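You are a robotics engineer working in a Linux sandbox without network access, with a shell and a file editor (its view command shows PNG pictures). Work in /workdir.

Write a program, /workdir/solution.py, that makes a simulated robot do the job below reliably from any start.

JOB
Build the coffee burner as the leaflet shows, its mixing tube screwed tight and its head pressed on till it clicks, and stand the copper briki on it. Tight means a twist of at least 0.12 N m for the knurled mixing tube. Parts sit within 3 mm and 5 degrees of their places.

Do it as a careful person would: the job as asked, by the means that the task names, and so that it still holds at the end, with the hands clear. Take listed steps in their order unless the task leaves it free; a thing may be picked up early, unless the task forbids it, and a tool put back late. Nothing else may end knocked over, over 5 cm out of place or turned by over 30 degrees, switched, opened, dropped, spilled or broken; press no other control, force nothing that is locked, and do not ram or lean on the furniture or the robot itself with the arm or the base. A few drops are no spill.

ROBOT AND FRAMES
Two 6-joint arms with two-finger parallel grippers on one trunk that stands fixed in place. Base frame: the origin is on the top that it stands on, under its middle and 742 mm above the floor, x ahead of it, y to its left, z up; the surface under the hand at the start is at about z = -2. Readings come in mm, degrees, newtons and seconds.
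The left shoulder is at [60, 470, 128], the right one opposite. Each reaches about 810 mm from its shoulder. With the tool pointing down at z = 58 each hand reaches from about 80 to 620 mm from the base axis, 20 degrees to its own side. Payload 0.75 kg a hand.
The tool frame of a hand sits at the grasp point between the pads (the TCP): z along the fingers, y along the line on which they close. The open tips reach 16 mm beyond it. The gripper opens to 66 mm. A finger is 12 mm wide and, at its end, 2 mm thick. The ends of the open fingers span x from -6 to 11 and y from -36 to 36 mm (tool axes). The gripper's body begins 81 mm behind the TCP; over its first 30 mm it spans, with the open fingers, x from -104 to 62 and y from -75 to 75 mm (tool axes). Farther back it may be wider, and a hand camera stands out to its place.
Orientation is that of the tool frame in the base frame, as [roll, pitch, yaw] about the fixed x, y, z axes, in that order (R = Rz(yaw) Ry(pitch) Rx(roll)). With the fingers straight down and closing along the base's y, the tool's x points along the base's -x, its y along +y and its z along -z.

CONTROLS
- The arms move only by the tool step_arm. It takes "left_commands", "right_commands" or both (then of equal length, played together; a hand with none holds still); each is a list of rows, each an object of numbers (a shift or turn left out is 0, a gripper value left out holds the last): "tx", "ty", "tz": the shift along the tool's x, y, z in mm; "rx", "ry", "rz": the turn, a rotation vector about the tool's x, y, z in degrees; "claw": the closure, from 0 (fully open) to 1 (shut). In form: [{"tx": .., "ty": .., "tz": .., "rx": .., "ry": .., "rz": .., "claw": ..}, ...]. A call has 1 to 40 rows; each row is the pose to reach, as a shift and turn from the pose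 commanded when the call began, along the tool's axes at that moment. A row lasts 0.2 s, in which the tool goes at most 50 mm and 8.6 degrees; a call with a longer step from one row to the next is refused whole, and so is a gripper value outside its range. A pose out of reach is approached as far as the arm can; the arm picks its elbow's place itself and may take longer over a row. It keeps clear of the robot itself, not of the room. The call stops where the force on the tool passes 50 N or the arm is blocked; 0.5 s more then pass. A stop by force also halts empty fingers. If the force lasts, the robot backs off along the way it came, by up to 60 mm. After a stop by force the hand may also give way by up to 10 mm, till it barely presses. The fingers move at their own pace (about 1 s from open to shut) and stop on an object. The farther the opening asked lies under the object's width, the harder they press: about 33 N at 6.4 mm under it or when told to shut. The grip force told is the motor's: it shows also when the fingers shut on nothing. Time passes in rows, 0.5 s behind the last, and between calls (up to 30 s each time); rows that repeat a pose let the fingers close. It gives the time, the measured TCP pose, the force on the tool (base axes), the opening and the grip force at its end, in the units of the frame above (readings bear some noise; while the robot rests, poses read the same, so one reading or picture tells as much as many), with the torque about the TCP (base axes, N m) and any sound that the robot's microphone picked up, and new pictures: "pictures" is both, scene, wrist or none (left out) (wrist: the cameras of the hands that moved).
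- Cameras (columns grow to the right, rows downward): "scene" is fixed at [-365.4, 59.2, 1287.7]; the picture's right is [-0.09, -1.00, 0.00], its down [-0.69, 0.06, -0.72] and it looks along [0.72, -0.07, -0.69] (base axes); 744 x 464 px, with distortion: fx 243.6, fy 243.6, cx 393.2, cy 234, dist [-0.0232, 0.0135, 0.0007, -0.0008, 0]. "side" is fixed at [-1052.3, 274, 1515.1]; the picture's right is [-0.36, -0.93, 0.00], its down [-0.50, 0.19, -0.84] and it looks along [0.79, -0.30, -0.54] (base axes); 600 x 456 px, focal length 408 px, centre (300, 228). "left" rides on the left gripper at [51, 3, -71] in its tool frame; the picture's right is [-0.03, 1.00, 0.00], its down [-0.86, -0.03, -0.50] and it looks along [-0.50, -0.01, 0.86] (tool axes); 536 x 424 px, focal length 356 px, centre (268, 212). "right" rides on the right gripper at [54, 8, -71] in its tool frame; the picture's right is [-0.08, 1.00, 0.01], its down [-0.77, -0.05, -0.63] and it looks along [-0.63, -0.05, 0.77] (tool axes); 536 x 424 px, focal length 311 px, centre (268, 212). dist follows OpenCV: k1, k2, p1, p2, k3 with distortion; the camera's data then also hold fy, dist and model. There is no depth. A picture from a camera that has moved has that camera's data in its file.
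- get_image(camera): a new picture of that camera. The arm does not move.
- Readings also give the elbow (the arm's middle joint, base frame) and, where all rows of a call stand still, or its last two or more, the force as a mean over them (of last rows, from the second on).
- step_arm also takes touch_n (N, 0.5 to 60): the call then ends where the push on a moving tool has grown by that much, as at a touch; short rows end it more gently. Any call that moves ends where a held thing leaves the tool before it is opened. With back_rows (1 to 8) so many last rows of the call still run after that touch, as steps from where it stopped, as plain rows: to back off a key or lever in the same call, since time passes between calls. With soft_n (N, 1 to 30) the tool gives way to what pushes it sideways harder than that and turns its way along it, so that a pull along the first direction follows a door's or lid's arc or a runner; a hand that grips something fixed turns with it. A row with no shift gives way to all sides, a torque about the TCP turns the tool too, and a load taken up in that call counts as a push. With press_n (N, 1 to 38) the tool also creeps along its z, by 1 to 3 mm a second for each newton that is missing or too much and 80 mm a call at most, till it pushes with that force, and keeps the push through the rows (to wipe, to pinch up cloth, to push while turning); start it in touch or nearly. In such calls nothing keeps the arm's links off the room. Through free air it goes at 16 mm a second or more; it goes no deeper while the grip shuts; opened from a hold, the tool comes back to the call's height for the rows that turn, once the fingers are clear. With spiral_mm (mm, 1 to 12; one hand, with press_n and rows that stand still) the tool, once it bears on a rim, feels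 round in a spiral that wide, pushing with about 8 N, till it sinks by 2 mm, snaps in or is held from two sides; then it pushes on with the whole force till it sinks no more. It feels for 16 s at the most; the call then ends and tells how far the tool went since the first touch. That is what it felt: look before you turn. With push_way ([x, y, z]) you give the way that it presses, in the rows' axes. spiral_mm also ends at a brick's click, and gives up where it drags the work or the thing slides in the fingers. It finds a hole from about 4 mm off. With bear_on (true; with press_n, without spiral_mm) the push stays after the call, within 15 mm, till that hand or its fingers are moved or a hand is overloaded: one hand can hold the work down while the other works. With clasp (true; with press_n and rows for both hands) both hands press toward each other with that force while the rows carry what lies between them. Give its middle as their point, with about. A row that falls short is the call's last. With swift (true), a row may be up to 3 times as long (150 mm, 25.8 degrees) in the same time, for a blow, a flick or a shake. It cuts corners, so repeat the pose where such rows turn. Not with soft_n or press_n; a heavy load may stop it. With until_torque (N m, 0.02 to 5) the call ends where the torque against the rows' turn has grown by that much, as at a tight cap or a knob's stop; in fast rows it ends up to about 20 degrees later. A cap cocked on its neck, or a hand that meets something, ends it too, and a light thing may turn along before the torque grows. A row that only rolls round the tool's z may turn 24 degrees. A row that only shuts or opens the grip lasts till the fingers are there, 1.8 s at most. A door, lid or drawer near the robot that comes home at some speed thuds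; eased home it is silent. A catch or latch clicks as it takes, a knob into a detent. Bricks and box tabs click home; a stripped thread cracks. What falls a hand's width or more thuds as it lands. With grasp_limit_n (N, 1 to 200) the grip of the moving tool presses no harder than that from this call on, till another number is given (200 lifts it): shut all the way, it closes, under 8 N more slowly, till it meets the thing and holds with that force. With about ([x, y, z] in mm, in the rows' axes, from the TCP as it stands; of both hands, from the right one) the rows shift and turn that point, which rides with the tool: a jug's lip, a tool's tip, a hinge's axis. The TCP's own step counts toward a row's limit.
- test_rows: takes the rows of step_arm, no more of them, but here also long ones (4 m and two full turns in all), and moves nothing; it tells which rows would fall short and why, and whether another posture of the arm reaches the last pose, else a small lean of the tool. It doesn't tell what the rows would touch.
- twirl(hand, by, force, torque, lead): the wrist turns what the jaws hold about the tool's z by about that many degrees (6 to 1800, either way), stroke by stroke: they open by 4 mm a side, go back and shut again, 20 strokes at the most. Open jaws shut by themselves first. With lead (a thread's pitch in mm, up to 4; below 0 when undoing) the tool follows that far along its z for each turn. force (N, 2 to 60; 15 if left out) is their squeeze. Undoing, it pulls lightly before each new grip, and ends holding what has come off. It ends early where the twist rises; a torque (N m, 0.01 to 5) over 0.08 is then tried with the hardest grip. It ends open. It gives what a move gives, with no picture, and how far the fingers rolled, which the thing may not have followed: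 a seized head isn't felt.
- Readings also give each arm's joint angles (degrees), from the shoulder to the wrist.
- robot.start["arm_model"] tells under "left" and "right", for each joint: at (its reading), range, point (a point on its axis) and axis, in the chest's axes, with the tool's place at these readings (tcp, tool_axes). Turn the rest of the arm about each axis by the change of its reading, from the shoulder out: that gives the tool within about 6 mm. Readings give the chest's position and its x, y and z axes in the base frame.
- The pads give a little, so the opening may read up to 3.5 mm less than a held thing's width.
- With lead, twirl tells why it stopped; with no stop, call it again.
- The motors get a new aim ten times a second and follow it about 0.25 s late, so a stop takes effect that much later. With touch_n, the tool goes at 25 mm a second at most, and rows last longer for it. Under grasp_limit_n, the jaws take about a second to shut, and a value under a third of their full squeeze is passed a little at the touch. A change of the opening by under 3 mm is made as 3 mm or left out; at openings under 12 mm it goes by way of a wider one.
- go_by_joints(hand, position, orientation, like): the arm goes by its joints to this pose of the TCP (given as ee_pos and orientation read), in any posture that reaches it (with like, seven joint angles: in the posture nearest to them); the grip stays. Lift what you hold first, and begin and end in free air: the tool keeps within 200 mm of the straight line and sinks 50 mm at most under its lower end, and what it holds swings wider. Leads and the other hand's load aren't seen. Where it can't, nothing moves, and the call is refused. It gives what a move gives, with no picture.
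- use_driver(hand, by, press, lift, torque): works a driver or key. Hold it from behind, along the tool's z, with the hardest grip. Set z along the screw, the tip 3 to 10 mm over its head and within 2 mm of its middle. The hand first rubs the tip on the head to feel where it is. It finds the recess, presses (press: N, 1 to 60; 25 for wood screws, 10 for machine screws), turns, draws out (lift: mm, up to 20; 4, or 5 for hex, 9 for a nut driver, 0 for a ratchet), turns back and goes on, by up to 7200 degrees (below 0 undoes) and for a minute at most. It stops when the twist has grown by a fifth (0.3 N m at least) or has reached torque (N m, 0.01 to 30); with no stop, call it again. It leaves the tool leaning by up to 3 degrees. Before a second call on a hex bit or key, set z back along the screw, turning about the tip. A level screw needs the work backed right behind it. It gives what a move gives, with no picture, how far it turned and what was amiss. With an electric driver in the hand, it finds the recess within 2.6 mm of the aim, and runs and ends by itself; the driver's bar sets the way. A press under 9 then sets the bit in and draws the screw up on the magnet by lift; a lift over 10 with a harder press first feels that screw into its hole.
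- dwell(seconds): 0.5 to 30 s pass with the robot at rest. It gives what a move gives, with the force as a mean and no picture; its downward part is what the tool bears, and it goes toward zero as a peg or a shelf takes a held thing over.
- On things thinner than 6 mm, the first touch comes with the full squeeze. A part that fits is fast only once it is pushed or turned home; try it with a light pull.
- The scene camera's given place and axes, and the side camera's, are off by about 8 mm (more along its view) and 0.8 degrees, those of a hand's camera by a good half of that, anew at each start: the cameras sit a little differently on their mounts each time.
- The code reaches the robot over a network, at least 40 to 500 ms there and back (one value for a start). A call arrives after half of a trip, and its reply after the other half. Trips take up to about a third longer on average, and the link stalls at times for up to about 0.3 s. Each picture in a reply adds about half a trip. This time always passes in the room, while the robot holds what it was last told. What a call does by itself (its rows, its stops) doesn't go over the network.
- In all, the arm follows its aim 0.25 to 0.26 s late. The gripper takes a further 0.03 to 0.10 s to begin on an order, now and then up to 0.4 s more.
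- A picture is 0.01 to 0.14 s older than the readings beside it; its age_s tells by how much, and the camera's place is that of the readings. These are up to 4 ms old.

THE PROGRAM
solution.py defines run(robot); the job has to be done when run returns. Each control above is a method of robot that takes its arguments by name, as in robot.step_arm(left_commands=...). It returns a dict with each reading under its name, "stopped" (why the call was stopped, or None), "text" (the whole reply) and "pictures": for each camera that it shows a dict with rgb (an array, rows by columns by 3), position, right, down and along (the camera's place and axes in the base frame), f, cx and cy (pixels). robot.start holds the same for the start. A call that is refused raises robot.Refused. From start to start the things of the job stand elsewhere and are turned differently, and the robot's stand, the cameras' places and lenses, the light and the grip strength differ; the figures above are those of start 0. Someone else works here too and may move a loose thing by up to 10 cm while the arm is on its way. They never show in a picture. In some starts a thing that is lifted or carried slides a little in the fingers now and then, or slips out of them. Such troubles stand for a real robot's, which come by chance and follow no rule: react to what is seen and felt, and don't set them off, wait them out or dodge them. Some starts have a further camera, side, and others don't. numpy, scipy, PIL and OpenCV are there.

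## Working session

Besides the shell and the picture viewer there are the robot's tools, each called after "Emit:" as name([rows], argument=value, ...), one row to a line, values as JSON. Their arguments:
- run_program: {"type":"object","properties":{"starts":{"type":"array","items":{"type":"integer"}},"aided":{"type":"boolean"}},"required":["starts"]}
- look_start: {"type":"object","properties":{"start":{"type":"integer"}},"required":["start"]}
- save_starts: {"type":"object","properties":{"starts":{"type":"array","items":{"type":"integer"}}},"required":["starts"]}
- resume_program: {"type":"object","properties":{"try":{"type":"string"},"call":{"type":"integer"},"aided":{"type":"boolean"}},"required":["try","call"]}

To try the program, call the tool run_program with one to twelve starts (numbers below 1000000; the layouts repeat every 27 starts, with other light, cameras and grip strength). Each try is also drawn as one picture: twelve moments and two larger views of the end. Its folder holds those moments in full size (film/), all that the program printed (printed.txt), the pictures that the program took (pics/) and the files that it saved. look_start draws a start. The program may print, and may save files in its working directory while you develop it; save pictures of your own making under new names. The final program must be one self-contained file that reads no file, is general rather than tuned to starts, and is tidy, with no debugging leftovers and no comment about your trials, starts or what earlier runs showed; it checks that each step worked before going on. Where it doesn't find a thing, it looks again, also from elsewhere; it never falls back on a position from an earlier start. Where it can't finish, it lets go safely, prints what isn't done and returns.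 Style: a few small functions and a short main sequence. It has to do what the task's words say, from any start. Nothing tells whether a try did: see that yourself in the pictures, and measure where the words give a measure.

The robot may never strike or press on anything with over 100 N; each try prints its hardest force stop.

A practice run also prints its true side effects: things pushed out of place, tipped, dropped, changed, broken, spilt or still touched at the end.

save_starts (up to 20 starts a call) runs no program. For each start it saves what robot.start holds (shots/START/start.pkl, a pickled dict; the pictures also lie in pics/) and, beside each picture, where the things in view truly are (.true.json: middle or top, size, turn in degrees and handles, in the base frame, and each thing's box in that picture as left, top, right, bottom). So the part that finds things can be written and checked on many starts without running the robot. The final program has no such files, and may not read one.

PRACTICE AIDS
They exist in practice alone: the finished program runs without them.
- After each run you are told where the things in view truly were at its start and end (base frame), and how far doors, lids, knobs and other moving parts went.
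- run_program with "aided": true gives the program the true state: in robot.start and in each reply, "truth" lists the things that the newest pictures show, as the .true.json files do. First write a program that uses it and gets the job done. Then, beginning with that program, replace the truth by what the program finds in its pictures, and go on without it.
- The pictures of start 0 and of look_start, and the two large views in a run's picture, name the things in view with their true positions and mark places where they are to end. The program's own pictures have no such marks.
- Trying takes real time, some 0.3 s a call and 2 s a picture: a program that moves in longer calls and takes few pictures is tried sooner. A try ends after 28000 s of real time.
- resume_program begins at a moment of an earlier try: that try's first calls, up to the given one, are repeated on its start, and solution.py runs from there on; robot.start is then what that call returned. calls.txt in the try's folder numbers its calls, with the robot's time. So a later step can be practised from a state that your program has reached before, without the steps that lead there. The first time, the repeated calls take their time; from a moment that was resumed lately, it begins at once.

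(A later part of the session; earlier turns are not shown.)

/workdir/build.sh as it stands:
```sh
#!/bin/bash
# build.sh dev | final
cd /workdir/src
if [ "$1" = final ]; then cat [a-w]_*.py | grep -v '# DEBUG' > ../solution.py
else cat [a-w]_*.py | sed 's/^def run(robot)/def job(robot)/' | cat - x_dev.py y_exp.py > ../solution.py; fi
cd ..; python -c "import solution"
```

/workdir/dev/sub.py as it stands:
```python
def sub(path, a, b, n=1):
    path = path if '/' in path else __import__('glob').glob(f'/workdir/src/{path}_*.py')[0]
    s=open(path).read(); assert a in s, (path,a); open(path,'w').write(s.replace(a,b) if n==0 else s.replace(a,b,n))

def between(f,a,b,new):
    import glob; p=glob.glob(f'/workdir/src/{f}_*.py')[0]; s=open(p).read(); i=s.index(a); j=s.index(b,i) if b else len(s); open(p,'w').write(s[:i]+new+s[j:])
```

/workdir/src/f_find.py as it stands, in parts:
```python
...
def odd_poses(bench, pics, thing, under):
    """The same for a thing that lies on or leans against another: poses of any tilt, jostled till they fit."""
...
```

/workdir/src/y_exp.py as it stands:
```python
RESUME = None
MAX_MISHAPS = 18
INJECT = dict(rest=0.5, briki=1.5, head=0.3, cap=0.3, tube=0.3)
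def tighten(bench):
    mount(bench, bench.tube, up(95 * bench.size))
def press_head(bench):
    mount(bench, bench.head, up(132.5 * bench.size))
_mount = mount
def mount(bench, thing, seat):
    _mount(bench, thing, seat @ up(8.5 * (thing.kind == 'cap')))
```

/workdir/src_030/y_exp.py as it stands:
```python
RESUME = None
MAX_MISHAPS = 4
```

```bash
cd /workdir && cat src/f_find.py src/g_plan.py
```

```text
# ---------------------------------------------------------------- finding things

Looks = namedtuple('Looks', 'tint girth levels ways good sure')
WHITE, DARK, BRASS, COPPER = (-1, 0, 2), (-1, 0, 0.3), (0.5, 0.4, -1), (1, -0.5, -0.5)
ON_SIDE = [turn @ rot('y', np.pi / 2) @ up(-20) for turn in turns(16)]
ON_FACE = [turn @ rot('x', s * np.pi / 2) @ up(-40) for turn in turns(24) for s in (1, -1)]
ON_HANDLE = [turn @ rot('x', s * 1.6) @ rot('z', s * -0.21) @ up(-30) for turn in turns(16) for s in (1, -1)]
# For each kind: the weights of red, green and blue that set it off from the table, the widest patch of that tint
# (pixels) and the heights at which to seek it, the ways in which it may rest on the table, and the shares of its
# outline that make a good match and a sure one.
LOOKS = {'body': Looks(WHITE, 401, [91], turns(16), 0.45, 0.54),
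         'leaflet': Looks(WHITE, 601, [5], [rot('z', angle) for angle in np.linspace(-0.9, 0.9, 37)], 0, 0),
         'briki': Looks(COPPER, 201, [10, 35, 50], turns(16) + ON_HANDLE, 0.45, 0.57),
         'cap': Looks(DARK, 71, [10], turns(1), 0.55, 0.72),
         'head': Looks(WHITE, 71, [14], turns(1), 0.42, 0.56),
         'rack': Looks(DARK, 41, [30, 48, 66], turns(36), 0.45, 0.57),
         'tube': Looks(BRASS, 61, [11], ON_SIDE, 0.42, 0.58),
         'rest': Looks(DARK, 31, [2], ON_FACE, 0.55, 0.75)}
GRID = box(range(-140, 560, 4), range(-560, 560, 4), [0]).reshape(-1, 280, 3)
LOOKOUTS = [(10, 160, 320), (45, 160, 320), (80, 160, 320), (112, 160, 320),
            (106, 270, 290), (82, 340, 280), (62, 340, 280), (40, 270, 300)]


def survey(bench, arm):
    """Pictures of the arm's half of the table from high above it, each time from somewhat other places."""
    pics = []
    if not arm.held:
        arm.set_opening(OPEN)
    for lookout in LOOKOUTS:
        bench.travel(arm, overhead(arm.hand, *lookout) + bench.rng.uniform(-1, 1, 6) * (0.08, 0, 0, 0, 0, 0.3))
        pics.append(arm.picture())
    return pics


def table_tone(pics):
    """The colour that fills most of the space between the arms."""
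    tones = []
    for pic in pics:
        pixels = pic.project(apply(inv(pic.pose), box(range(0, 350, 20), range(-340, 340, 20), [0])))
        tones.append(sample(pic.colour, pixels)[sample(pic.free, pixels, cv2.INTER_NEAREST) > 0])
    return np.median(np.vstack(tones), 0)


def resting(thing, way):
    return up(-apply(way, thing.shape.corners)[:, 2].min()) @ way


def tint_field(bench, pics, thing, *unmasked):
    """A function that tells how much the thing's tint stands out at points in space, on average over the pictures."""
    looks, layers = LOOKS[thing.kind], []
    for pic in pics:
        scene = bench.scene(pic.arm, pic.pose, thing, *unmasked)
        free = pic.without([apply(T, piece) for shape, T in scene for piece in shape.pieces])
        tint = ((pic.colour - pic.arm.table_tone) @ np.float32(looks.tint)).clip(0)
        layers.append((pic, inv(pic.pose), free, cv2.morphologyEx(tint, cv2.MORPH_TOPHAT, np.ones([looks.girth] * 2))))

    def field(points):
        total, count = 0, 0.3
        for pic, back, free, tint in layers:
            seen = apply(back, points)
            pixels = pic.project(seen)
            weight = sample(free, pixels, cv2.INTER_NEAREST) * (400 / norm(seen, axis=2)) ** 2
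            total, count = total + weight * sample(tint, pixels), count + weight
        return total / count

    return field


def likelihood(thing, points):
    """A thing is sought first near where it was last known to be, or else between the arms."""
    if thing.pose is None:
        return 1 / (1 + (points[..., 1] / 500) ** 6)
    return 0.2 + 0.8 / (1 + (norm((points - thing.pose[:3, 3])[..., :2], axis=-1) / 220) ** 4)


def table_poses(bench, pics, thing):
    """For the three spots on the table where the thing's sections stand out most: its poses, the likeliest first."""
    shape, looks, field = thing.shape, LOOKS[thing.kind], tint_field(bench, pics, thing)
    ways = [resting(thing, way) for way in looks.ways]
    ring = 12 + 0.15 * (shape.high - shape.low)[:2].min()
    reach = int(norm(apply(ways[0], shape.corners)[:, :2], axis=1).max() + ring) // 4 * 4
    steps, scores = range(-reach, reach + 1, 4), np.zeros((len(ways), *GRID.shape[:2]))
    for height in bench.size * np.array(looks.levels):
        tint = field(GRID + (bench.table + height) * UP)
        for way, score in zip(ways, scores):
            points = apply(inv(way), box(steps, steps, [height]))
            gap = np.where(points[:, 0] < 80, shape.gaps(points).min(1), np.inf).reshape(len(steps), -1)
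            inside, around = gap < 2, (gap > 4) & (gap < ring)
            score += cv2.filter2D(tint, -1, inside / inside.sum() - around / around.sum(), borderType=cv2.BORDER_CONSTANT)
    scores *= likelihood(thing, GRID)
    for _ in range(3):
        near = norm(GRID - GRID.reshape(-1, 3)[scores.max(0).argmax()], axis=2) < 20
        spots, best = GRID[near][scores[:, near].argmax(1)], scores[:, near].max(1)
        print('      tint', round(best.max() / len(looks.levels), 1))  # DEBUG
        yield [frame(spots[k] + bench.table * UP) @ ways[k] for k in np.argsort(-best)]
        scores[:, cv2.dilate(near.astype(np.uint8), np.ones((7, 7))) > 0] = -np.inf


def odd_poses(bench, pics, thing, under):
    """The same for a thing that lies on or leans against another: poses of any tilt, jostled till they fit."""
    field, rng, inner = tint_field(bench, pics, thing, under), bench.rng, thing.shape.inner
    space = np.vstack([GRID + (bench.table + height) * UP for height in range(2, 70, 8)])
    weight = likelihood(thing, space)
    if under is bench.body:
        space, weight = space + 93 * bench.size * UP, norm((space - under.pose[:3, 3])[..., :2], axis=2) < 60
    scores = cv2.blur(field(space), (5, 5)) * weight
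    for _ in range(3):
        spot = space.reshape(-1, 3)[scores.argmax()]
        poses, best = np.c_[np.tile(spot, (150, 1)), rng.normal(0, 2, (150, 3))], np.zeros(150)
        for step in np.geomspace(10, 0.4, 200):
            new = poses + rng.normal(0, step, poses.shape) * np.repeat([1, 0.05], 3)
            fits = field((inner - inner.mean(0)) @ Rotation.from_rotvec(-new[:, 3:]).as_matrix() + new[:, None, :3])
            better = fits.mean(1) > best
            poses[better], best[better] = new[better], fits[better].mean(1)
        print('      odd tint', round(scores.max(), 1), round(best.max(), 1))  # DEBUG
        yield [frame(p[:3], p[3:]) @ frame(-inner.mean(0)) for p in poses[np.argsort(-best)[:8]]]
        scores[norm(space - spot, axis=2) < 60] = 0


def sight(bench, pic, camera, thing, pose):
    """The share of a thing's outline that this picture would show with the camera at another pose."""
    T = inv(camera) @ pose
    seen = outline(thing.shape, pic, T, bench.scene(pic.arm, camera, thing))[0]
    return len(seen) / len(thing.shape.edges(inv(T)[:3, 3])[0])


def darkness(pic, thing, pose):
    """For a black part, how much of it at this pose looks dark."""
    pixels = pic.project(apply(inv(pic.pose) @ pose, thing.shape.inner))
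    dark = (sample(pic.colour, pixels) - pic.arm.table_tone) @ DARK > 25
    return min(1, dark.mean() + 0.25) if thing.kind in ('rest', 'cap') else 1


def best_match(bench, pics, thing, poses, doubt):
    """Fits these poses at one spot to the pictures that show it best. Gives the best mean score and its pose."""
    shares = np.array([np.mean([sight(bench, pic, pic.pose, thing, pose) for pose in poses[::5]]) for pic in pics])
    order = np.argsort(-shares ** 2 / [apart(pic.pose, poses[0]) for pic in pics])
    pics = [pics[k] for k in order if shares[k] > 0.5 * shares.max()]
    if shares.max() < 0.2:
        return 0, poses[0]

    def rate(pose, count):
        middle = frame(apply(pose, thing.shape.pieces[0].mean(0)))
        cov = spread(pose, (doubt, doubt, doubt / 3, doubt / 500, doubt / 500, 0.13), middle)
        fits = [bench.match(pic, thing, pose, cov) for pic in pics[:count]]
        best = max(fits, key=lambda f: f[2])[0]
        level = frame((*best[:2, 3], pose[2, 3]), unframe(best @ inv(pose))[3:] * UP) @ frame(-pose[:3, 3]) @ pose
        return np.mean([score * darkness(pic, thing, T) for pic, (T, _, score) in zip(pics, fits)]), level

    finalists = sorted((rate(pose, 2) for pose in poses), key=lambda r: -r[0])[:5]
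    return max((rate(pose, 5) for _, pose in finalists), key=lambda r: r[0])


def search(bench, pics, thing, places=(), doubt=5):
    """Finds a thing at one of these places, or else anywhere: the first clear match, or the best fair one."""
    looks, best = LOOKS[thing.kind], (0, None)
    odd = [odd_poses(bench, pics, thing, under) for under in (bench.rack, bench.body) if thing.taken_from is not None or thing.kind == 'rest']
    for poses in chain(zip(places), table_poses(bench, pics, thing), *odd):
        found = best_match(bench, pics, thing, poses, doubt)
        print('   search', thing.kind, round(found[0], 2), found[1][:3, 3], found[1][2, :3])  # DEBUG
        best = max(best, found, key=lambda match: match[0])
        if best[0] > looks.sure:
            break
    if best[0] < looks.good - 0.08:
        raise Trouble(f'the {thing.kind} is not found')
    thing.lost = False
    bench.set_pose(thing, best[1])


def find_knob(bench, pics):
    """Turns the body's pose by quarter turns till its dark knob is on the side where the pictures show it."""
    def contrast(pic, pose):
        across = bench.size * box((67, 71), (-10, 0, 10), [81.5])
        pixels = pic.project(apply(inv(pic.pose) @ pose @ rot('z', -np.pi / 4), across))
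        left, knob, right = sample(pic.colour, pixels).reshape(2, 3, 3).mean((0, 2))
        return max(0, min(left, right) - knob) * sample(pic.free, pixels, cv2.INTER_NEAREST).all()

    poses = [bench.body.pose @ turn for turn in turns(4)]
    print('   knob', [round(sum(contrast(pic, pose) for pic in pics)) for pose in poses])  # DEBUG
    bench.set_pose(bench.body, max(poses, key=lambda pose: sum(contrast(pic, pose) for pic in pics)))


def look(bench, pic, thing, sigmas, axes=None):
    """Updates a thing's pose from a picture or, if that does not show it well, from others taken nearby."""
    arm, middle, failed = pic.arm, apply(thing.pose, thing.shape.pieces[0].mean(0)), []
    enough, face = (0.35, UP / 110) if thing is bench.body else (0.8, thing.pose[:3, 1] / 60)

    def merit(q):
        camera = forward(arm.hand, q) @ arm.eye
        face_on = abs((camera[:3, 3] - middle) @ face) if thing.kind in ('body', 'rest') else 1
        novelty = min([1] + [apart(camera, other) / 100 for other in failed])
        return min(1, face_on, sight(bench, pic, camera, thing, thing.pose) / enough) * novelty

    while len(failed) < 3:
        if failed or merit(arm.q) < 0.6:
            postures = bench.viewpoints(arm, middle, (150, 220), 0.25)
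            bench.travel(arm, max(postures or [arm.q], key=lambda q: merit(q) - 0.12 * unlike(q, arm.q)))
            pic = arm.picture()
        pose, _, score = bench.match(pic, thing, thing.pose, spread(thing.pose, sigmas, axes))
        print(f'   #{pic.n} look', thing.kind, round(score, 2), pose[:3, 3] - thing.pose[:3, 3], np.degrees(unframe(pose @ inv(thing.pose))[3:]), round(merit(arm.q), 2))  # DEBUG
        if score > LOOKS[thing.kind].good:
            bench.set_pose(thing, pose)
            return pic
        failed.append(pic.pose)
    thing.lost = True
    raise Trouble(f'the {thing.kind} is not seen where it should be')


def look_for_neck(bench, pic):
    """Turns the tube's pose end for end if that fits the picture clearly better."""
    tube = bench.tube
    poses = tube.pose, tube.pose @ up(34 * bench.size) @ rot('x', np.pi)
    (as_thought, _), (turned, pose) = [best_match(bench, [pic], tube, [pose], 3) for pose in poses]
    print('   neck', round(as_thought, 2), round(turned, 2))  # DEBUG
    if turned > as_thought + 0.08:
        tube.pose = pose


def look_in_hand(bench, pic):
    """Sees how the held thing has settled between the fingers."""
    thing = pic.arm.held
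    covs = [spread(thing.pose, (2, 0.4, slide, 0.008, 0.08, 0.03), pic.arm.pose @ up(8)) for slide in (2, 6)]
    settled, slid = [bench.match(pic, thing, thing.pose, cov) for cov in covs]
    pose, _, score = slid if slid[2] > settled[2] + 0.04 else settled
    print(f'   #{pic.n} in hand', thing.kind, round(score, 2), pose[:3, 3] - thing.pose[:3, 3], np.degrees(unframe(pose @ inv(thing.pose))[3:]))  # DEBUG
    if score > 0.25:
        bench.set_pose(thing, pose)


def look_at_body(bench, pic, turn=0.04):
    return look(bench, pic, bench.body, (4, 4, 1, 0.003, 0.003, turn), bench.body.pose @ up(100))


def look_from_above(bench, arm):
    """Looks at the body from as nearly straight above as the arm can."""
    top = apply(bench.body.pose, 95 * UP)
    postures = bench.viewpoints(arm, top, (240, 300)) or [arm.q]
    bench.travel(arm, min(postures, key=lambda q: norm((forward(arm.hand, q) @ arm.eye)[:2, 3] - top[:2])))
    return look_at_body(bench, arm.picture(), 0.15)


def find_rack(bench, pics):
    """Finds the rack together with the pot rests that stand in it."""
    rack, racked = bench.rack, [rest for rest in bench.rests if rest.slot is not None]
    whole = Thing('rack', Shape(rack.shape.pieces + [p + rest.slot for rest in racked for p in rest.shape.pieces], step=3))
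    for rest in racked:
        rest.pose = None
    search(bench, pics, whole)
    rack.pose, rack.lost = whole.pose, False
    for rest in racked:
        rest.pose = rack.pose @ frame(rest.slot)


def find_lost(bench):
    """Searches the table for all that is not known to be in its place."""
    if not any(thing.lost for thing in bench.kit):
        return
    pics = bench.overview or [pic for arm in bench.arms for pic in survey(bench, arm)]
    bench.overview = []
    bench.rack.lost |= any(rest.lost and rest.slot is not None for rest in bench.rests)
    for thing in [thing for thing in bench.kit if thing.lost]:
        if thing is bench.rack:
            find_rack(bench, pics)
        else:
            places = [thing.pose, thing.taken_from] + [pose for pose, _ in sockets_for(bench, thing)]
            search(bench, pics, thing, [pose for pose in places if pose is not None])
        if thing is bench.body:
            find_knob(bench, pics)
    report(bench, pics)  # DEBUG


def get_bearings(bench):
    """Looks over the table, finds the body and calibrates the cameras and the arms."""
    pics = []
    for arm in bench.arms:
        own = survey(bench, arm)
        calibrate_eye(arm, own)
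        arm.table_tone = table_tone(own)
        pics += own
    search(bench, pics, bench.body, doubt=18)
    bench.leaflet.pose = next(table_poses(bench, pics, bench.leaflet))[0]
    find_knob(bench, pics + calibrate(bench))
    bench.leaflet.pose = next(table_poses(bench, pics, bench.leaflet))[0]
    for rest, y in zip(bench.rests, (-54, -18, 18, 54)):
        rest.slot = bench.size * np.array([0, y, 5])
    for thing in bench.kit:
        thing.lost = thing.pose is None and thing.slot is None
    bench.overview = pics


# ---------------------------------------------------------------- choosing the next move

Grasp = namedtuple('Grasp', 'pose width gap cost')  # pose: the tool in the part's frame; gap: the opening before
Move = namedtuple('Move', 'cost arm grasp start goal seat')  # seat: the goal in the body's frame, or None

BRUSH = -5  # how far a hand that has to put something down may be in the way of its neighbours
ROUND = ('tube', 'head', 'cap')
LEANS = [0, 12, -12, 25, -25, 41, -41, 49, -49]
STEEP = [70, -70, 90, -90, 110, -110, 130, -130]
# The ways to take each part, at size 1: the width between the pads, the point between them, how far the finger
# tips reach past that point, the sides to take it from, the leans about the closing line, the play and a cost.
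GRIPS = dict(
    tube=[(22, (0, 0, 20), 7, turns(1), LEANS + STEEP, 14, 0),
          (22, (0, 0, 20), 5, turns(1), LEANS, 10, 2),
          (40, (0, 0, 20), 7, [rot('x', np.pi / 2), rot('x', -np.pi / 2)], [0], 12, 2)],
    head=[(42.4, (0, 0, 8.5), 4.5, turns(1), LEANS, 14, 0)],
    cap=[(43.6, (0, 0, 10.4), 4.5, turns(1), LEANS, 14, 0)],
    rest=[(42.5, (-14.5, 0, 66), 10, turns(4)[1::2], LEANS, 10, 0),
          (4, (0, 0, 60), 8, turns(2), LEANS, 12, 2.5),
          (4, (0, 0, 60), 3, turns(2), LEANS[5:], 12, 7),
          (14, (0, 0, 42), 5, turns(4)[1::2], LEANS[3:], 12, 5),
          (14, (0, 0, 42), -2.6, turns(4)[1::2], LEANS[5:], 12, 7),
          (14, (0, 0, 42), -0.4, turns(4)[1::2], STEEP, 12, 7)],
    briki=[(52, (0, 0, 61.5), 11, turns(16), LEANS, 18, 0)])


def grasps(bench, thing):
    for width, point, past, sides, leans, play, cost in GRIPS[thing.kind]:
        gap = min(OPEN, width * bench.size + play)
        balls = hand_balls(gap)
        for side, lean in product(sides, np.radians(leans)):
            pose = frame(bench.size * np.array(point)) @ side @ rot('y', np.pi + lean) @ frame(past * UP - TIP)
            if (thing.shape.gaps(apply(pose, balls[:, :3])).min(1) - balls[:, 3]).min() > 2:
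                yield Grasp(pose, width * bench.size, gap, cost)


def present_grasp(arm):
    return Grasp(inv(arm.hold), arm.opening, arm.gap, 0)


def tip_height(thing, pose, tool, opening):
    """How far the finger tips stay above what a thing at this pose rests on."""
    return apply(tool, np.vstack(fingers(opening)))[:, 2].min() - apply(pose, thing.shape.corners)[:, 2].min()


def stance(bench, arm, grasp, thing, pose):
    """The cost of bringing a grasp down on a thing at this pose, and the pose, turned to suit if the thing is round."""
    options = []
    for turn in turns(24 if thing.kind in ROUND else 1):
        T = pose @ turn @ grasp.pose
        if T[2, 2] < -0.62 and tip_height(thing, pose @ turn, T, grasp.gap) > -1:
            qs = [inverse(arm.hand, T), inverse(arm.hand, up(50) @ T)]
            options.append((max(map(strain, qs)) + 2 * np.arccos(min(1, -T[2, 2])) ** 2, pose @ turn, qs))
    best = np.inf, pose
    for cost, pose, qs in sorted(options, key=lambda option: option[0]):
        if cost + 0.3 < best[0]:
            gap = min(bench.room(arm, q, thing, grasp.gap) for q in qs)
            if gap > (BRUSH if arm.held else 0.5):
                best = min(best, (cost + (3 / gap if gap > 1 else 5 - 2 * gap), pose), key=lambda option: option[0])
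    return best[0] + grasp.cost / 2, best[1]


def free_spots(bench, thing):
    """Clear places on the table between the arms."""
    spots = box(np.arange(50, 301, 50), np.arange(-300, 301, 50), [bench.table])
    room = np.min([t.shape.gaps(apply(inv(t.pose), spots + z * UP)).min(1)
                   for t in bench.others(thing) for z in (5, 70)], 0)
    return [frame(spot) for spot in spots[room > 50]]


def free_sockets(bench):
    seats = [turn @ frame(bench.size * np.array([50, 0, 89.7])) for turn in turns(4)]
    return [seat for seat in seats if all(rest.seat is None or apart(rest.seat, seat) > 10 for rest in bench.rests)]


def sockets_for(bench, thing):
    return [(bench.body.pose @ seat, seat) for seat in free_sockets(bench) if thing.kind == 'rest']


def table_places(bench, thing):
    ways = dict(tube=turns(1) + ON_SIDE[::3], briki=turns(4), rest=ON_FACE[::7]).get(thing.kind, turns(1))
    places = [(spot @ resting(thing, way), None) for spot in free_spots(bench, thing) for way in ways]
    return places[::3] if thing.kind == 'rest' else places


def next_move(bench, thing, seat):
    """The first move of the easiest way to bring a thing to its seat, by two stopovers at most."""
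    keys = [(arm, present_grasp(arm)) for arm in bench.arms if arm.held]
    holding = bool(keys)
    keys += product(bench.arms, grasps(bench, thing))

    def weigh(pose):
        costs, poses = zip(*[stance(bench, arm, grasp, thing, pose) for arm, grasp in keys])
        return np.array(costs), poses

    first, starts = (np.where(np.arange(len(keys)), np.inf, 0), [thing.pose]) if holding else weigh(thing.pose)
    first = first + [sum(3 for hand, T in thing.misses if hand == a.hand and norm(T - g.pose) < 3) for a, g in keys]
    places, tables, sockets = [], [], sockets_for(bench, thing)
    for more, enough in (([(bench.body.pose @ seat, seat)], 8), (sockets, 25), (table_places(bench, thing), 0)):
        places += more
        tables += [weigh(pose) for pose, _ in more]
        costs = np.array([table[0] for table in tables])
        hops = (costs[:, None] + costs).min(2) + 3
        total = first + costs + np.r_[0, np.minimum(hops[0], (hops + hops[0]).min(1))[1:]][:, None]
        if more and total.min() < enough or first.min() == np.inf:
            break
    place, key = np.unravel_index(total.argmin(), total.shape)
    return Move(total.min(), *keys[key], starts[key], tables[place][1][key], places[place][1])


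def next_rest(bench):
    """The hardest free socket, while the others can still serve as stopovers, and the rest that suits it best."""
    rests, sockets = [rest for rest in bench.rests if rest.seat is None], free_sockets(bench)
    costs = np.array([[next_move(bench, rest, seat).cost for rest in rests] for seat in sockets])
    hardest = np.where(np.isfinite(costs), costs, 0).max(1).argmax()
    return rests[costs[hardest].argmin()], sockets[hardest]


def best_drag(bench, thing):
    """The arm, the tool's pose in the thing's frame and the shift that best draw a thing into the open."""
    points, rng, options = apply(thing.pose, thing.shape.inner), bench.rng, []

    def crowding(shift):
        gaps = [min(t.shape.gaps(apply(inv(t.pose), points + share * shift + UP)).min() for t in bench.others(thing))
                for share in (0.2, 0.5, 1)]
        outward = norm(((points.mean(0) + shift)[:2] - (190, 0)) * (1, 0.3))
        return outward / 20 - min(gaps[2], 40) / 5 - 3 * min(*gaps, 0)

    for shift in sorted([70 * way[:3, 0] for way in turns(16)], key=crowding)[:5]:
        cost = crowding(shift)
        for arm, point in product(bench.arms, points):
            spin, lean = rng.uniform((0, -0.6), (2 * np.pi, 0.6))
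            tool = frame(point + 4 * UP) @ rot('z', spin) @ rot('y', np.pi + lean) @ frame(-TIP)
            qs = [inverse(arm.hand, frame(step) @ tool) for step in (45 * UP, 0 * UP, shift / 2, shift)]
            if max(map(strain, qs)) < 3:
                gap = min(bench.room(arm, q, thing, 0) for q in qs)
                if gap > 2:
                    options.append((cost + 30 / gap + abs(lean) + rng.normal(), arm, inv(thing.pose) @ tool, shift))
    if not options:
        raise Trouble(f'the {thing.kind} is out of reach')
    return min(options, key=lambda option: option[0])[1:]


def roll_range(bench, arm):
    """The longest free run of the last joint's angles with the hand upright on the tube."""
    q, runs = inverse(arm.hand, bench.body.pose @ up(116 * bench.size) @ rot('y', np.pi)), [[]]
    for q[5] in np.radians(np.arange(-150, 151, 10)):
        above = inverse(arm.hand, up(45) @ forward(arm.hand, q))
        if all(strain(p) < np.inf and bench.clearance(arm, p, 36, [bench.tube, bench.head]) > 4 for p in (q, above)):
            runs[-1].append(q[5])
        else:
            runs.append([])
    return max(runs, key=len)


def upright_hand(bench):
    """The arm that works best straight over the burner, and the angles to which its last joint can go there."""
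    arm, rolls = max([(arm, roll_range(bench, arm)) for arm in bench.arms],
                     key=lambda option: len(option[1]) - norm(shoulder(option[0].hand) - bench.body.pose[:3, 3]) / 30)
    if len(rolls) < 6:
        raise Trouble('no hand has room over the burner')
    return arm, rolls
```

```bash
cd /workdir && cat src/h_skill.py src/i_main.py src/x_dev.py
```

```text
# ---------------------------------------------------------------- handling the parts

ENTRY = dict(tube=6.5, head=0, cap=7.5, rest=22, briki=0)  # how deep each part drops into its seat
TIGHT = 0.12  # N m


def descend(bench, arm, tool, across):
    bench.travel(arm, inverse(arm.hand, up(40) @ tool))
    for height, bound in ((18, 2.0), (4, across), (0, across)):
        arm.slide(up(height) @ tool)
        arm.settle(up(height) @ tool, 10 * UP, bound, 1 + height / 6)
    print('   #%d down' % arm.robot.n, unframe(inv(tool) @ arm.pose) * np.repeat([1, 57.3], 3))  # DEBUG


def land(arm, tool):
    """Sinks in small steps toward a tool pose till something bears the hand. Gives its height over that pose."""
    before, height = np.inf, arm.pose[2, 3] - tool[2, 3]
    while height < before - 0.6:
        if height < -8:
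            raise Trouble(f'there is nothing under the {arm.hand} hand')
        arm.sink(np.clip(height + 1, 2, 6))
        before, height = height, arm.pose[2, 3] - tool[2, 3]
        print('      #%d land' % arm.robot.n, round(height, 1), (arm.held.pose - tool @ arm.hold)[:2, 3] if arm.held else '')  # DEBUG
    return height


def grip(arm, thing, width):
    arm.gap = arm.opening
    arm.set_opening(0)
    arm.grip = arm.opening
    print('   #%d grip' % arm.robot.n, arm.opening, round(arm.opening - width, 1))  # DEBUG
    if not max(1, width - 8) < arm.opening < width + 3:
        raise Trouble(f'the fingers did not close on the {thing.kind}')


def release(arm):
    """Takes the load off, opens as wide as before the grip and rises."""
    arm.press(0)
    arm.held = None
    arm.set_opening(arm.gap)
    arm.slide(up(40) @ arm.pose)


def look_down(bench, arm, thing, tool):
    """Takes the hand over a tool pose at a thing, and looks at the thing from there."""
    bench.travel(arm, inverse(arm.hand, up(45) @ tool))
    tilt = 0.008 if np.abs(thing.pose[2, :3]).max() > 0.998 else 0.03
    return look(bench, arm.picture(), thing, (5, 5, 2, tilt, tilt, 0.1))


def pick(bench, arm, thing, grasp):
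    """Grips a thing, unless a last look shows that this grasp no longer suits. Tells whether it did."""
    planned, thing.seat = thing.pose, None
    arm.set_opening(grasp.gap)
    pic = look_down(bench, arm, thing, planned @ grasp.pose)
    if thing is bench.tube:
        look_for_neck(bench, pic)
    tool, flat = thing.pose @ grasp.pose, tip_height(thing, planned, planned @ grasp.pose, grasp.gap) < 1.7
    q = inverse(arm.hand, up(4 * flat) @ tool)
    if apart(thing.pose, planned) > 8 or strain(q) == np.inf or bench.room(arm, q, thing) < 0:
        return False
    descend(bench, arm, up(4 * flat) @ tool, 1.0)
    if flat:
        land(arm, tool)
        thing.pose = up(tip_height(thing, thing.pose, arm.pose, arm.opening)) @ thing.pose
    grip(arm, thing, grasp.width)
    hold = inv(arm.pose) @ thing.pose
    hold[1, 3] -= (hold @ grasp.pose)[1, 3]
    arm.held, arm.hold, thing.taken_from, thing.slot = thing, hold, thing.pose, None
    return True


def hover(bench, arm, pose):
    """Joints that hold a thing at this pose. A pot rest, which would merge with its dark socket, is held aside."""
    for shift in product((25, 0), (28, -28), [0] * (arm.held.kind == 'rest')):
        q = inverse(arm.hand, pose @ frame(shift) @ inv(arm.hold))
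        if strain(q) < 3 and bench.clearance(arm, q) > 8:
            return q
    return inverse(arm.hand, pose @ inv(arm.hold))


def carry(bench, arm, goal, seated):
    """Takes the held thing over its goal, sees how it is held and where the body is, and puts it down if it can."""
    thing, seat = arm.held, inv(bench.body.pose) @ goal
    above = up(ENTRY[thing.kind] * seated + 25)
    bench.travel(arm, hover(bench, arm, above @ goal))
    pic = arm.picture()
    look_in_hand(bench, pic)
    if seated:
        last = look_at_body(bench, pic)
        if last is not pic:
            look_in_hand(bench, last)
        goal = bench.body.pose @ seat
    q = inverse(arm.hand, goal @ inv(arm.hold))
    if strain(q) < np.inf and bench.room(arm, q, thing) > BRUSH:
        bench.travel(arm, inverse(arm.hand, above @ goal @ inv(arm.hold)))
        put(bench, arm, goal, seat if seated else None)


def feel_in(arm, goal, entry):
    """Lowers the held thing toward a pose, wiggling it if it has so deep a way into a seat. Tells whether it got there."""
    tool = goal @ inv(arm.hold)
    arm.slide(up(entry + 4) @ tool)
    arm.settle(up(entry + 3.5) @ tool, arm.hold[:3, 3], 0.5, 2.2)
    print('   #%d over' % arm.robot.n, arm.held.pose[:3, 3] - goal[:3, 3], np.degrees(unframe(arm.held.pose @ inv(goal))[3:]))  # DEBUG
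    for radius in (0, 1.5, 2.5, 2.0):
        if radius:
            arm.wiggle(arm.held.pose[:3, 3], goal[:3, 3], radius)
        print('   sunk', radius)  # DEBUG
        if land(arm, tool) < max(4, entry / 2 * (radius > 1.5)) or not entry:
            return True
    return False


def put(bench, arm, goal, seat):
    """Sets the held thing on the table or into its seat, which it feels for round the goal, and lets go."""
    thing = arm.held
    entry = 0 if seat is None else ENTRY[thing.kind] * bench.size
    if not any(feel_in(arm, goal @ frame((x, y, 0)), entry) for x, y in ((0, 0), (3, 0), (-3, 0), (0, 2), (0, -2))):
        raise Trouble(f'the {thing.kind} does not go into its seat')
    release(arm)
    thing.pose = goal
    if seat is not None:
        check_seat(bench, arm, thing, seat)


def check_seat(bench, arm, thing, seat):
    """Looks whether a part that was just let go sits where it belongs."""
    thing.seat = seat
    if bench.clearance(arm, arm.q, OPEN) > 3:
        arm.set_opening(OPEN)
    pic = look_from_above(bench, arm) if thing is bench.briki else look_at_body(bench, arm.picture(), 0.15)
    thing.seat = None
    look(bench, pic, thing, (2, 2, 2, 0.008, 0.008, 0.03) if thing is bench.briki else (2, 2, 2, 0.03, 0.03, 0.03))
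    off = unframe(inv(bench.body.pose @ seat) @ thing.pose)
    print('   seat', thing.kind, off * np.repeat([1, 57.3], 3))  # DEBUG
    if norm(off[:2]) > (7 if thing is bench.briki else 3) or abs(off[2]) > 6 or norm(off[3:5]) > 0.12 or abs(off[5]) > 0.2:
        raise Trouble(f'the {thing.kind} does not sit right')
    thing.seat = inv(bench.body.pose) @ thing.pose if thing is bench.briki else seat


def set_down(bench, arm):
    """Puts what the hand holds on a free spot of the table, the same way up as it was found."""
    thing = arm.held
    way = resting(thing, frame(turn=unframe(thing.taken_from)[3:]))
    options = [stance(bench, arm, present_grasp(arm), thing, spot @ turn @ way)
               for spot in free_spots(bench, thing) for turn in turns(4)]
    carry(bench, arm, min(options, key=lambda option: option[0])[1], False)


def drag(bench, thing):
    """Sets the shut finger tips on a thing and draws it into the open."""
    arm, hold, shift = best_drag(bench, thing)
    mark(bench, f'drag {thing.kind} {arm.hand} {apply(hold, TIP)} {shift}')  # DEBUG
    above = up(apply(thing.pose, thing.shape.corners)[:, 2].max() - apply(thing.pose @ hold, TIP)[2] + 6)
    look_down(bench, arm, thing, above @ thing.pose @ hold)
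    arm.set_opening(0)
    descend(bench, arm, above @ thing.pose @ hold, 1.5)
    land(arm, thing.pose @ hold)
    arm.slide(frame(shift - 2 * UP) @ arm.pose)
    arm.slide(up(45) @ arm.pose)


def mount(bench, thing, seat):
    """Brings a part to its seat, a pose in the body's frame."""
    for _ in range(8):
        if thing.seat is not None and apart(thing.seat, seat) < 10:
            return
        move = next_move(bench, thing, seat)
        mark(bench, f'{thing.kind} cost {move.cost:.1f} {move.arm.hand} lean {np.degrees(np.arccos(-move.grasp.pose[2, 2])):.0f} w {move.grasp.width:.1f} to {move.goal[:3, 3]}')  # DEBUG
        if move.cost == np.inf:
            thing.lost = True
            if move.arm.held:
                set_down(bench, move.arm)
            elif thing.slot is None and thing.seat is None:
                drag(bench, thing)
            raise Trouble(f'no grasp suited the {thing.kind} as it was')
        thing.misses.append((move.arm.hand, move.grasp.pose))
        thing.pose = move.start
        if not move.arm.held and pick(bench, move.arm, thing, move.grasp):
            move.arm.slide(up(45) @ move.arm.pose)
        if move.arm.held:
            carry(bench, move.arm, move.goal, move.seat is not None)
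        thing.misses.pop()
    raise Trouble(f'the {thing.kind} takes too many moves')


def come_over(bench, arm, roll, opening, height, tip):
    """Brings the point `tip` of the upright hand onto the burner's axis."""
    def tool():
        q = inverse(arm.hand, bench.body.pose @ up(height * bench.size) @ rot('y', np.pi))
        return forward(arm.hand, np.r_[q[:5], roll]) @ frame(-np.array(tip))

    arm.set_opening(opening)
    bench.travel(arm, inverse(arm.hand, up(45) @ tool()))
    look_at_body(bench, arm.picture(), 0.15)
    descend(bench, arm, tool(), 0.7)


def screw_stroke(arm, end, idle, force):
    """Turns the gripped tube, bearing down so that the body stays put. Gives the highest twist that it kept up."""
    floor, twists, heavy = arm.pose[2, 3] - 6, [0.05] * 4, 0
    arm.press(force)
    while arm.q[5] < end and arm.pose[2, 3] > floor and heavy < 14 and np.mean(twists[-4:]) < 0.28:
        level = max(np.mean(twists[-3:]), twists[-1] - 0.025)
        twists.append(arm.roll(0.02 if level > 0.1 else 0.07 if level > 0.045 else 0.17) - idle)
        heavy += level > 0.1
    print('      stroke', force, round(idle, 3), np.mean(twists[4:]).round(3), (100 * np.array(twists[-16:])).round().astype(int), len(twists), heavy, round(arm.pose[2, 3] - floor, 1))  # DEBUG
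    return np.convolve(twists, [0.25] * 4).max()


def tighten(bench):
    """Screws the tube down its stud till it takes far more than the asked twist, or clearly more again and again."""
    mount(bench, bench.tube, up(95 * bench.size))
    arm, rolls = upright_hand(bench)
    mark(bench, f'tighten {arm.hand} {len(rolls)}')  # DEBUG
    force, excess = 15, 0
    for _ in range(6 + 250 // len(rolls)):
        come_over(bench, arm, rolls[0], 36, 116, (0, 0, 0))
        idle = np.mean([arm.roll(0.025) for _ in range(9)][1:])
        grip(arm, bench.tube, 22 * bench.size)
        body, height = bench.body.pose, arm.pose[2, 3]
        twist = screw_stroke(arm, rolls[-1] - 0.17, idle, force)
        fingers_slid = arm.pose[2, 3] < height - 4
        release(arm)
        look_at_body(bench, arm.picture(), 0.2)
        body_turned = abs(unframe(inv(body) @ bench.body.pose)[5]) > 0.07
        force = np.clip(force + (6 if body_turned else -3 if fingers_slid else 0), 9, 27)
        excess = excess + twist - TIGHT if twist > TIGHT else 0
        if excess > 0.15:
            print('      tight ', round(idle, 3), excess)  # DEBUG
            bench.tube.seat = up(91.4 * bench.size)
            return
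    raise Trouble('the tube does not come tight')


def press_head(bench):
    """Sets the head on the tube's neck and presses it with the finger tips, ever harder, till it clicks."""
    mount(bench, bench.head, up(129 * bench.size))
    arm, rolls = upright_hand(bench)
    mark(bench, f'press {arm.hand} {len(rolls)}')  # DEBUG
    come_over(bench, arm, np.median(rolls), 16 * bench.size, 143, TIP)
    arm.sink(10)
    for force in (12, 20, 27, 33, 38, 42):
        clicked = any(a.clicked for a in bench.arms)
        r = arm.press(min(force, 20) if clicked else force)
        print('      press', force, r[arm.hand + '_force'], (inv(bench.body.pose) @ arm.pose @ up(15.5))[:3, 3] / bench.size)  # DEBUG
        if clicked:
            break
    arm.press(0)
    arm.slide(up(45) @ arm.pose)
    if not any(a.clicked for a in bench.arms):
        bench.head.seat = None
        raise Trouble('the head does not click on')
    bench.head.seat = up(124 * bench.size)


def stand_briki(bench):
    """Stands the briki on the pot rests and shifts it till it is central, its handle beside the knob."""
    briki, seat = bench.briki, up(158.9 * bench.size)
    for tolerance in (1.3, 1.5, 1.8, 2.1, 2.4):
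        mount(bench, briki, seat)
        shift = inv(briki.seat) @ seat
        if norm(shift[:2, 3]) < tolerance and abs(unframe(shift)[5]) < 0.05:
            return
        move = next_move(bench, briki, seat)
        mark(bench, f'briki nudge {move.cost:.1f} {move.arm.hand}')  # DEBUG
        if move.cost < np.inf and pick(bench, move.arm, briki, move.grasp):
            put(bench, move.arm, briki.taken_from @ shift, seat)
    raise Trouble('the briki does not come to stand centrally')


def back_off(bench):
    """After a mishap: lets go of what is not being carried, and lifts the hands clear of what stopped them."""
    for arm in bench.arms:
        if arm.pose[2, 3] < 250:
            arm.press(0)
            if not arm.held and 1 < arm.opening < arm.gap:
                arm.set_opening(arm.gap)
            ways = [(0, 0, 35), *bench.rng.uniform((-20, -20, 10), (20, 20, 30), (0 if arm.aim_known else 12, 3))]
            arm.slide(max([frame(way) @ arm.pose for way in ways], key=lambda T: bench.clearance(arm, inverse(arm.hand, T))))


# ---------------------------------------------------------------- the job

def persist(bench, step):
    """Does a step. After a mishap it backs off, finds what has gone astray and tries again."""
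    for attempt in range(12):
        try:
            if attempt:
                back_off(bench)
                find_lost(bench)
            step(bench)
            return True
        except (Trouble, bench.arms[0].robot.Refused) as trouble:
            print('Mishap:', trouble)
            mishap(bench, attempt)  # DEBUG
    return False


def withdraw(bench):
    """Sets down what is still held and takes both hands clear."""
    for arm in sorted(bench.arms, key=lambda arm: -abs(arm.q[0])):
        if arm.held:
            set_down(bench, arm)
        bench.park(arm)


def run(robot):
    bench = Bench(robot)
    steps = [('find the body', get_bearings),
             ('find the parts', find_lost),
             ('screw the tube on tight', tighten),
             ('press the head on', press_head),
             ('lay the cap on', lambda b: mount(b, b.cap, up(131.5 * b.size))),
             *[(f'fit pot rest {n}', lambda b: mount(b, *next_rest(b))) for n in (1, 2, 3, 4)],
             ('find the knob', lambda b: find_knob(b, [look_from_above(b, upright_hand(b)[0])])),
             ('stand the briki on', stand_briki)]
    while steps and persist(bench, steps[0][1]):
        steps.pop(0)
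    persist(bench, withdraw)
    print('Not done: ' + ', '.join(name for name, _ in steps) if steps else 'The burner is built and the briki is on it.')


# ---------------------------------------------------------------- dev harness
import pickle, os, time, traceback
_print, _out = print, []
def print(*a):
    _out.append(' '.join(map(str, a)))
    if str(a[0]).startswith(('Mishap', 'Not done', 'The burner', 'Traceback', 'calls')) or not BENCH or not isinstance(BENCH[0].arms[0].robot, Rec): _print(*a)
np.set_printoptions(precision=2, suppress=True, linewidth=200)


class Rec:
    def __init__(s, robot):
        s.robot, s.start, s.Refused, s.log, s.n, s.fits = robot, robot.start, robot.Refused, [], 0, []
        s.keep('start', {}, robot.start)

    def keep(s, name, kw, r):
        c = {k: v for k, v in r.items() if k != 'pictures'}
        c['pictures'] = {k: dict(p, rgb=cv2.imencode('.png', np.ascontiguousarray(p['rgb']))[1]) for k, p in r.get('pictures', {}).items()}
        s.log.append(dict(name=name, kw=kw, r=c, n=s.n))
        s.last = r

    def __getattr__(s, name):
        if name.startswith('__'): raise AttributeError(name)
        def call(**kw):
            if BENCH: STATES[s.n] = pickle.dumps(state(BENCH[0]))
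            r = getattr(s.robot, name)(**kw)
            s.n += 1
            s.keep(name, kw, r)
            for l in r['text'].split('\n'):
                if l.startswith(('sound', 'heard')): print('   #%d' % s.n, l)
            return r
        return call


def state(bench):
    things = [bench.body, bench.tube, bench.head, bench.cap, bench.briki, bench.rack, *bench.rests, bench.leaflet]
    return dict(size=bench.size, table=bench.table, things=[{k: v for k, v in t.__dict__.items() if k != 'shape'} for t in things],
                arms=[{k: (things.index(v) if k == 'held' and v else v) for k, v in a.__dict__.items() if k != 'robot'} for a in bench.arms])


def restore(robot, st):
    robot.start = dict(robot.start, pictures={h: dict(right=[1, 0, 0], down=[0, 1, 0], along=[0, 0, 1], position=[0, 0, 0]) for h in SIDE})
    bench = Bench(robot)
    bench.size, bench.table, bench.shapes = st['size'], st['table'], make_shapes(st['size'])
    things = [bench.body, bench.tube, bench.head, bench.cap, bench.briki, bench.rack, *bench.rests, bench.leaflet]
    for t, d in zip(things, st['things']):
        t.__dict__.update(d); t.shape = bench.shapes.get(t.kind, t.shape)
    for a, d in zip(bench.arms, st['arms']):
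        a.__dict__.update(d); a.held = None if d['held'] is None else things[d['held']]
    return bench


def mark(bench, name):
    R = bench.arms[0].robot
    print(f'== #{R.n} {name}')


BENCH, STATES = [], {}
_init = Bench.__init__
def init(self, robot):
    _init(self, robot); BENCH[:] = [self]
Bench.__init__ = init
_match = Bench.match
def match(self, pic, thing, guess, cov):
    r = _match(self, pic, thing, guess, cov)
    R = self.arms[0].robot
    R.fits.append(dict(n=pic.n, kind=thing.kind, cam=pic.pose, guess=guess, cov=cov, pose=r[0], score=r[2], size=self.size, opening=pic.opening, eye=pic.arm.eye,
                       others=[(t.kind, t.pose) for t in self.others(thing)]))
    return r
Bench.match = match
_picture = Arm.picture
def picture(self, *a):
    p = _picture(self, *a); p.n = self.robot.n
    return p
Arm.picture = picture


def mishap(bench, attempt):
    R = bench.arms[0].robot
    print('   !! #%d' % R.n, [l for l in R.last['text'].split('\n') if not l.startswith(('left_', 'right_', 'chest', 'time', 'head pan'))], [a.opening for a in bench.arms])
    R.mishaps = R.__dict__.get('mishaps', 0) + 1
    if R.mishaps > MAX_MISHAPS: raise RuntimeError('too many mishaps')


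def report(bench, pics):
    R = bench.arms[0].robot
    tr = {}
    for e in R.log[pics[0].n - R.n - 1:]:
        for t in e['r'].get('truth', []): tr[t['name']] = t
    print('   truth', {k: (t['centre'], t['yaw'], t['tilt']) for k, t in tr.items()})


def from_truth(bench, kinds=None, since=0):
    R = bench.arms[0].robot
    tr = {}
    for e in R.log[since:]:
        for t in e['r'].get('truth', []): tr[t['name']] = t
    s = bench.size
    for name, thing in (('burner body', bench.body), ('knurled mixing tube', bench.tube), ('burner head', bench.head), ('flame cap', bench.cap), ('copper briki', bench.briki), ('pot rest rack', bench.rack), ('leaflet', bench.leaflet)):
        if name not in tr or (kinds and thing.kind not in kinds): continue
        t = tr[name]
        T = frame((*t['centre'][:2], bench.table)) @ rot('z', np.radians(t['yaw']))
        if thing.kind == 'tube' and t['tilt'] > 45: T = T @ frame((-20 * s, 0, 11 * s)) @ rot('y', np.pi / 2)
        if thing.kind == 'briki': T = T @ frame((-40 * s, 0, 0))
        if thing.kind == 'leaflet': T = T @ rot('z', np.pi / 2) @ frame((-t['size'][1] / 2, 0, 0))
        thing.pose = T
        if thing.kind == 'rack':
            for k, r in enumerate(bench.rests): r.pose = T @ frame(s * np.array([0, 36 * (k - 1.5), 5]))


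_rows = Arm.rows
def rows(self, aims, claw=None):
    """practice only: lets a carried thing fall, to exercise the recovery"""
    t = self.held
    if t and INJECT.get(t.kind, 0) > t.__dict__.setdefault('drops', np.random.default_rng(int(abs(t.pose[0, 3]) * 1e6)).random()) and claw is None:
        rng = BENCH[0].__dict__.setdefault('r2', np.random.default_rng(int(abs(BENCH[0].size) * 1e9)))
        far = t.__dict__.setdefault('far', rng.uniform(22, 42) if rng.random() < 0.45 else rng.uniform(50, 190))
        d = [apart(forward(self.hand, a + self.offset + sag(self.q)) @ self.hold, t.taken_from) for a in aims]
        if max(d) > far:
            k = int(np.argmax(np.array(d) > far)); t.drops = t.__dict__.get('drops', 0) + 1; del t.far
            kick = inverse(self.hand, forward(self.hand, aims[k]) @ frame((rng.choice([-8, 8]), 0, 0), (0, rng.uniform(-0.12, 0.12), 0)))
            _rows(self, list(aims[:k + 1]) + [kick]); self.held = None
            _rows(self, [kick] * 2, 1 - self.gap / OPEN); r = _rows(self, [kick] * 3, 1)
            print('   #%d INJECTED' % self.robot.n, t.kind, round(far))
            t.lost = True
            raise Trouble('practice drop')
    return _rows(self, aims, claw)
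Arm.rows = rows


def run(robot):
    R = Rec(robot)
    t0 = time.process_time()
    try:
        if RESUME:
            R.n, st = pickle.load(open(RESUME, 'rb')) if isinstance(RESUME, str) else (RESUME[1], pickle.loads(pickle.load(open(f'/workdir/runs/{RESUME[0]}/states.pkl', 'rb'))[RESUME[1]]))
            experiment(restore(R, st))
        else:
            job(R)
    except Exception:
        print('Traceback', traceback.format_exc()[-500:])
    finally:
        print('calls', R.n, 'cpu', round(time.process_time() - t0))
        open('out.txt', 'w').write('\n'.join(_out))
        STATES[R.n] = pickle.dumps(state(BENCH[0])); pickle.dump(STATES, open('states.pkl', 'wb'))
        pickle.dump(R.log, open('log.pkl', 'wb')); pickle.dump(R.fits, open('fits.pkl', 'wb'))
```

```bash
cd /workdir && cp src/y_exp.py dev/y_inject.py && printf 'RESUME = None\nMAX_MISHAPS = 18\nINJECT = {}\n' > src/y_exp.py && python - <<'E'
import sys; sys.path.insert(0,'dev')
from sub import sub
sub('src/f_find.py', """    odd = [odd_poses(bench, pics, thing, under) for under in (bench.rack, bench.body) if thing.taken_from is not None or thing.kind == 'rest']
""", """    fallen = thing.taken_from is not None or thing.kind == 'rest'
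    odd = [odd_poses(bench, pics, thing, under) for under in (bench.rack, bench.body) if fallen]
""")
E
./build.sh; ls runs | tail -5
```

```text
032_start214
032_start216
033_start217
033_start218
033_start219
```

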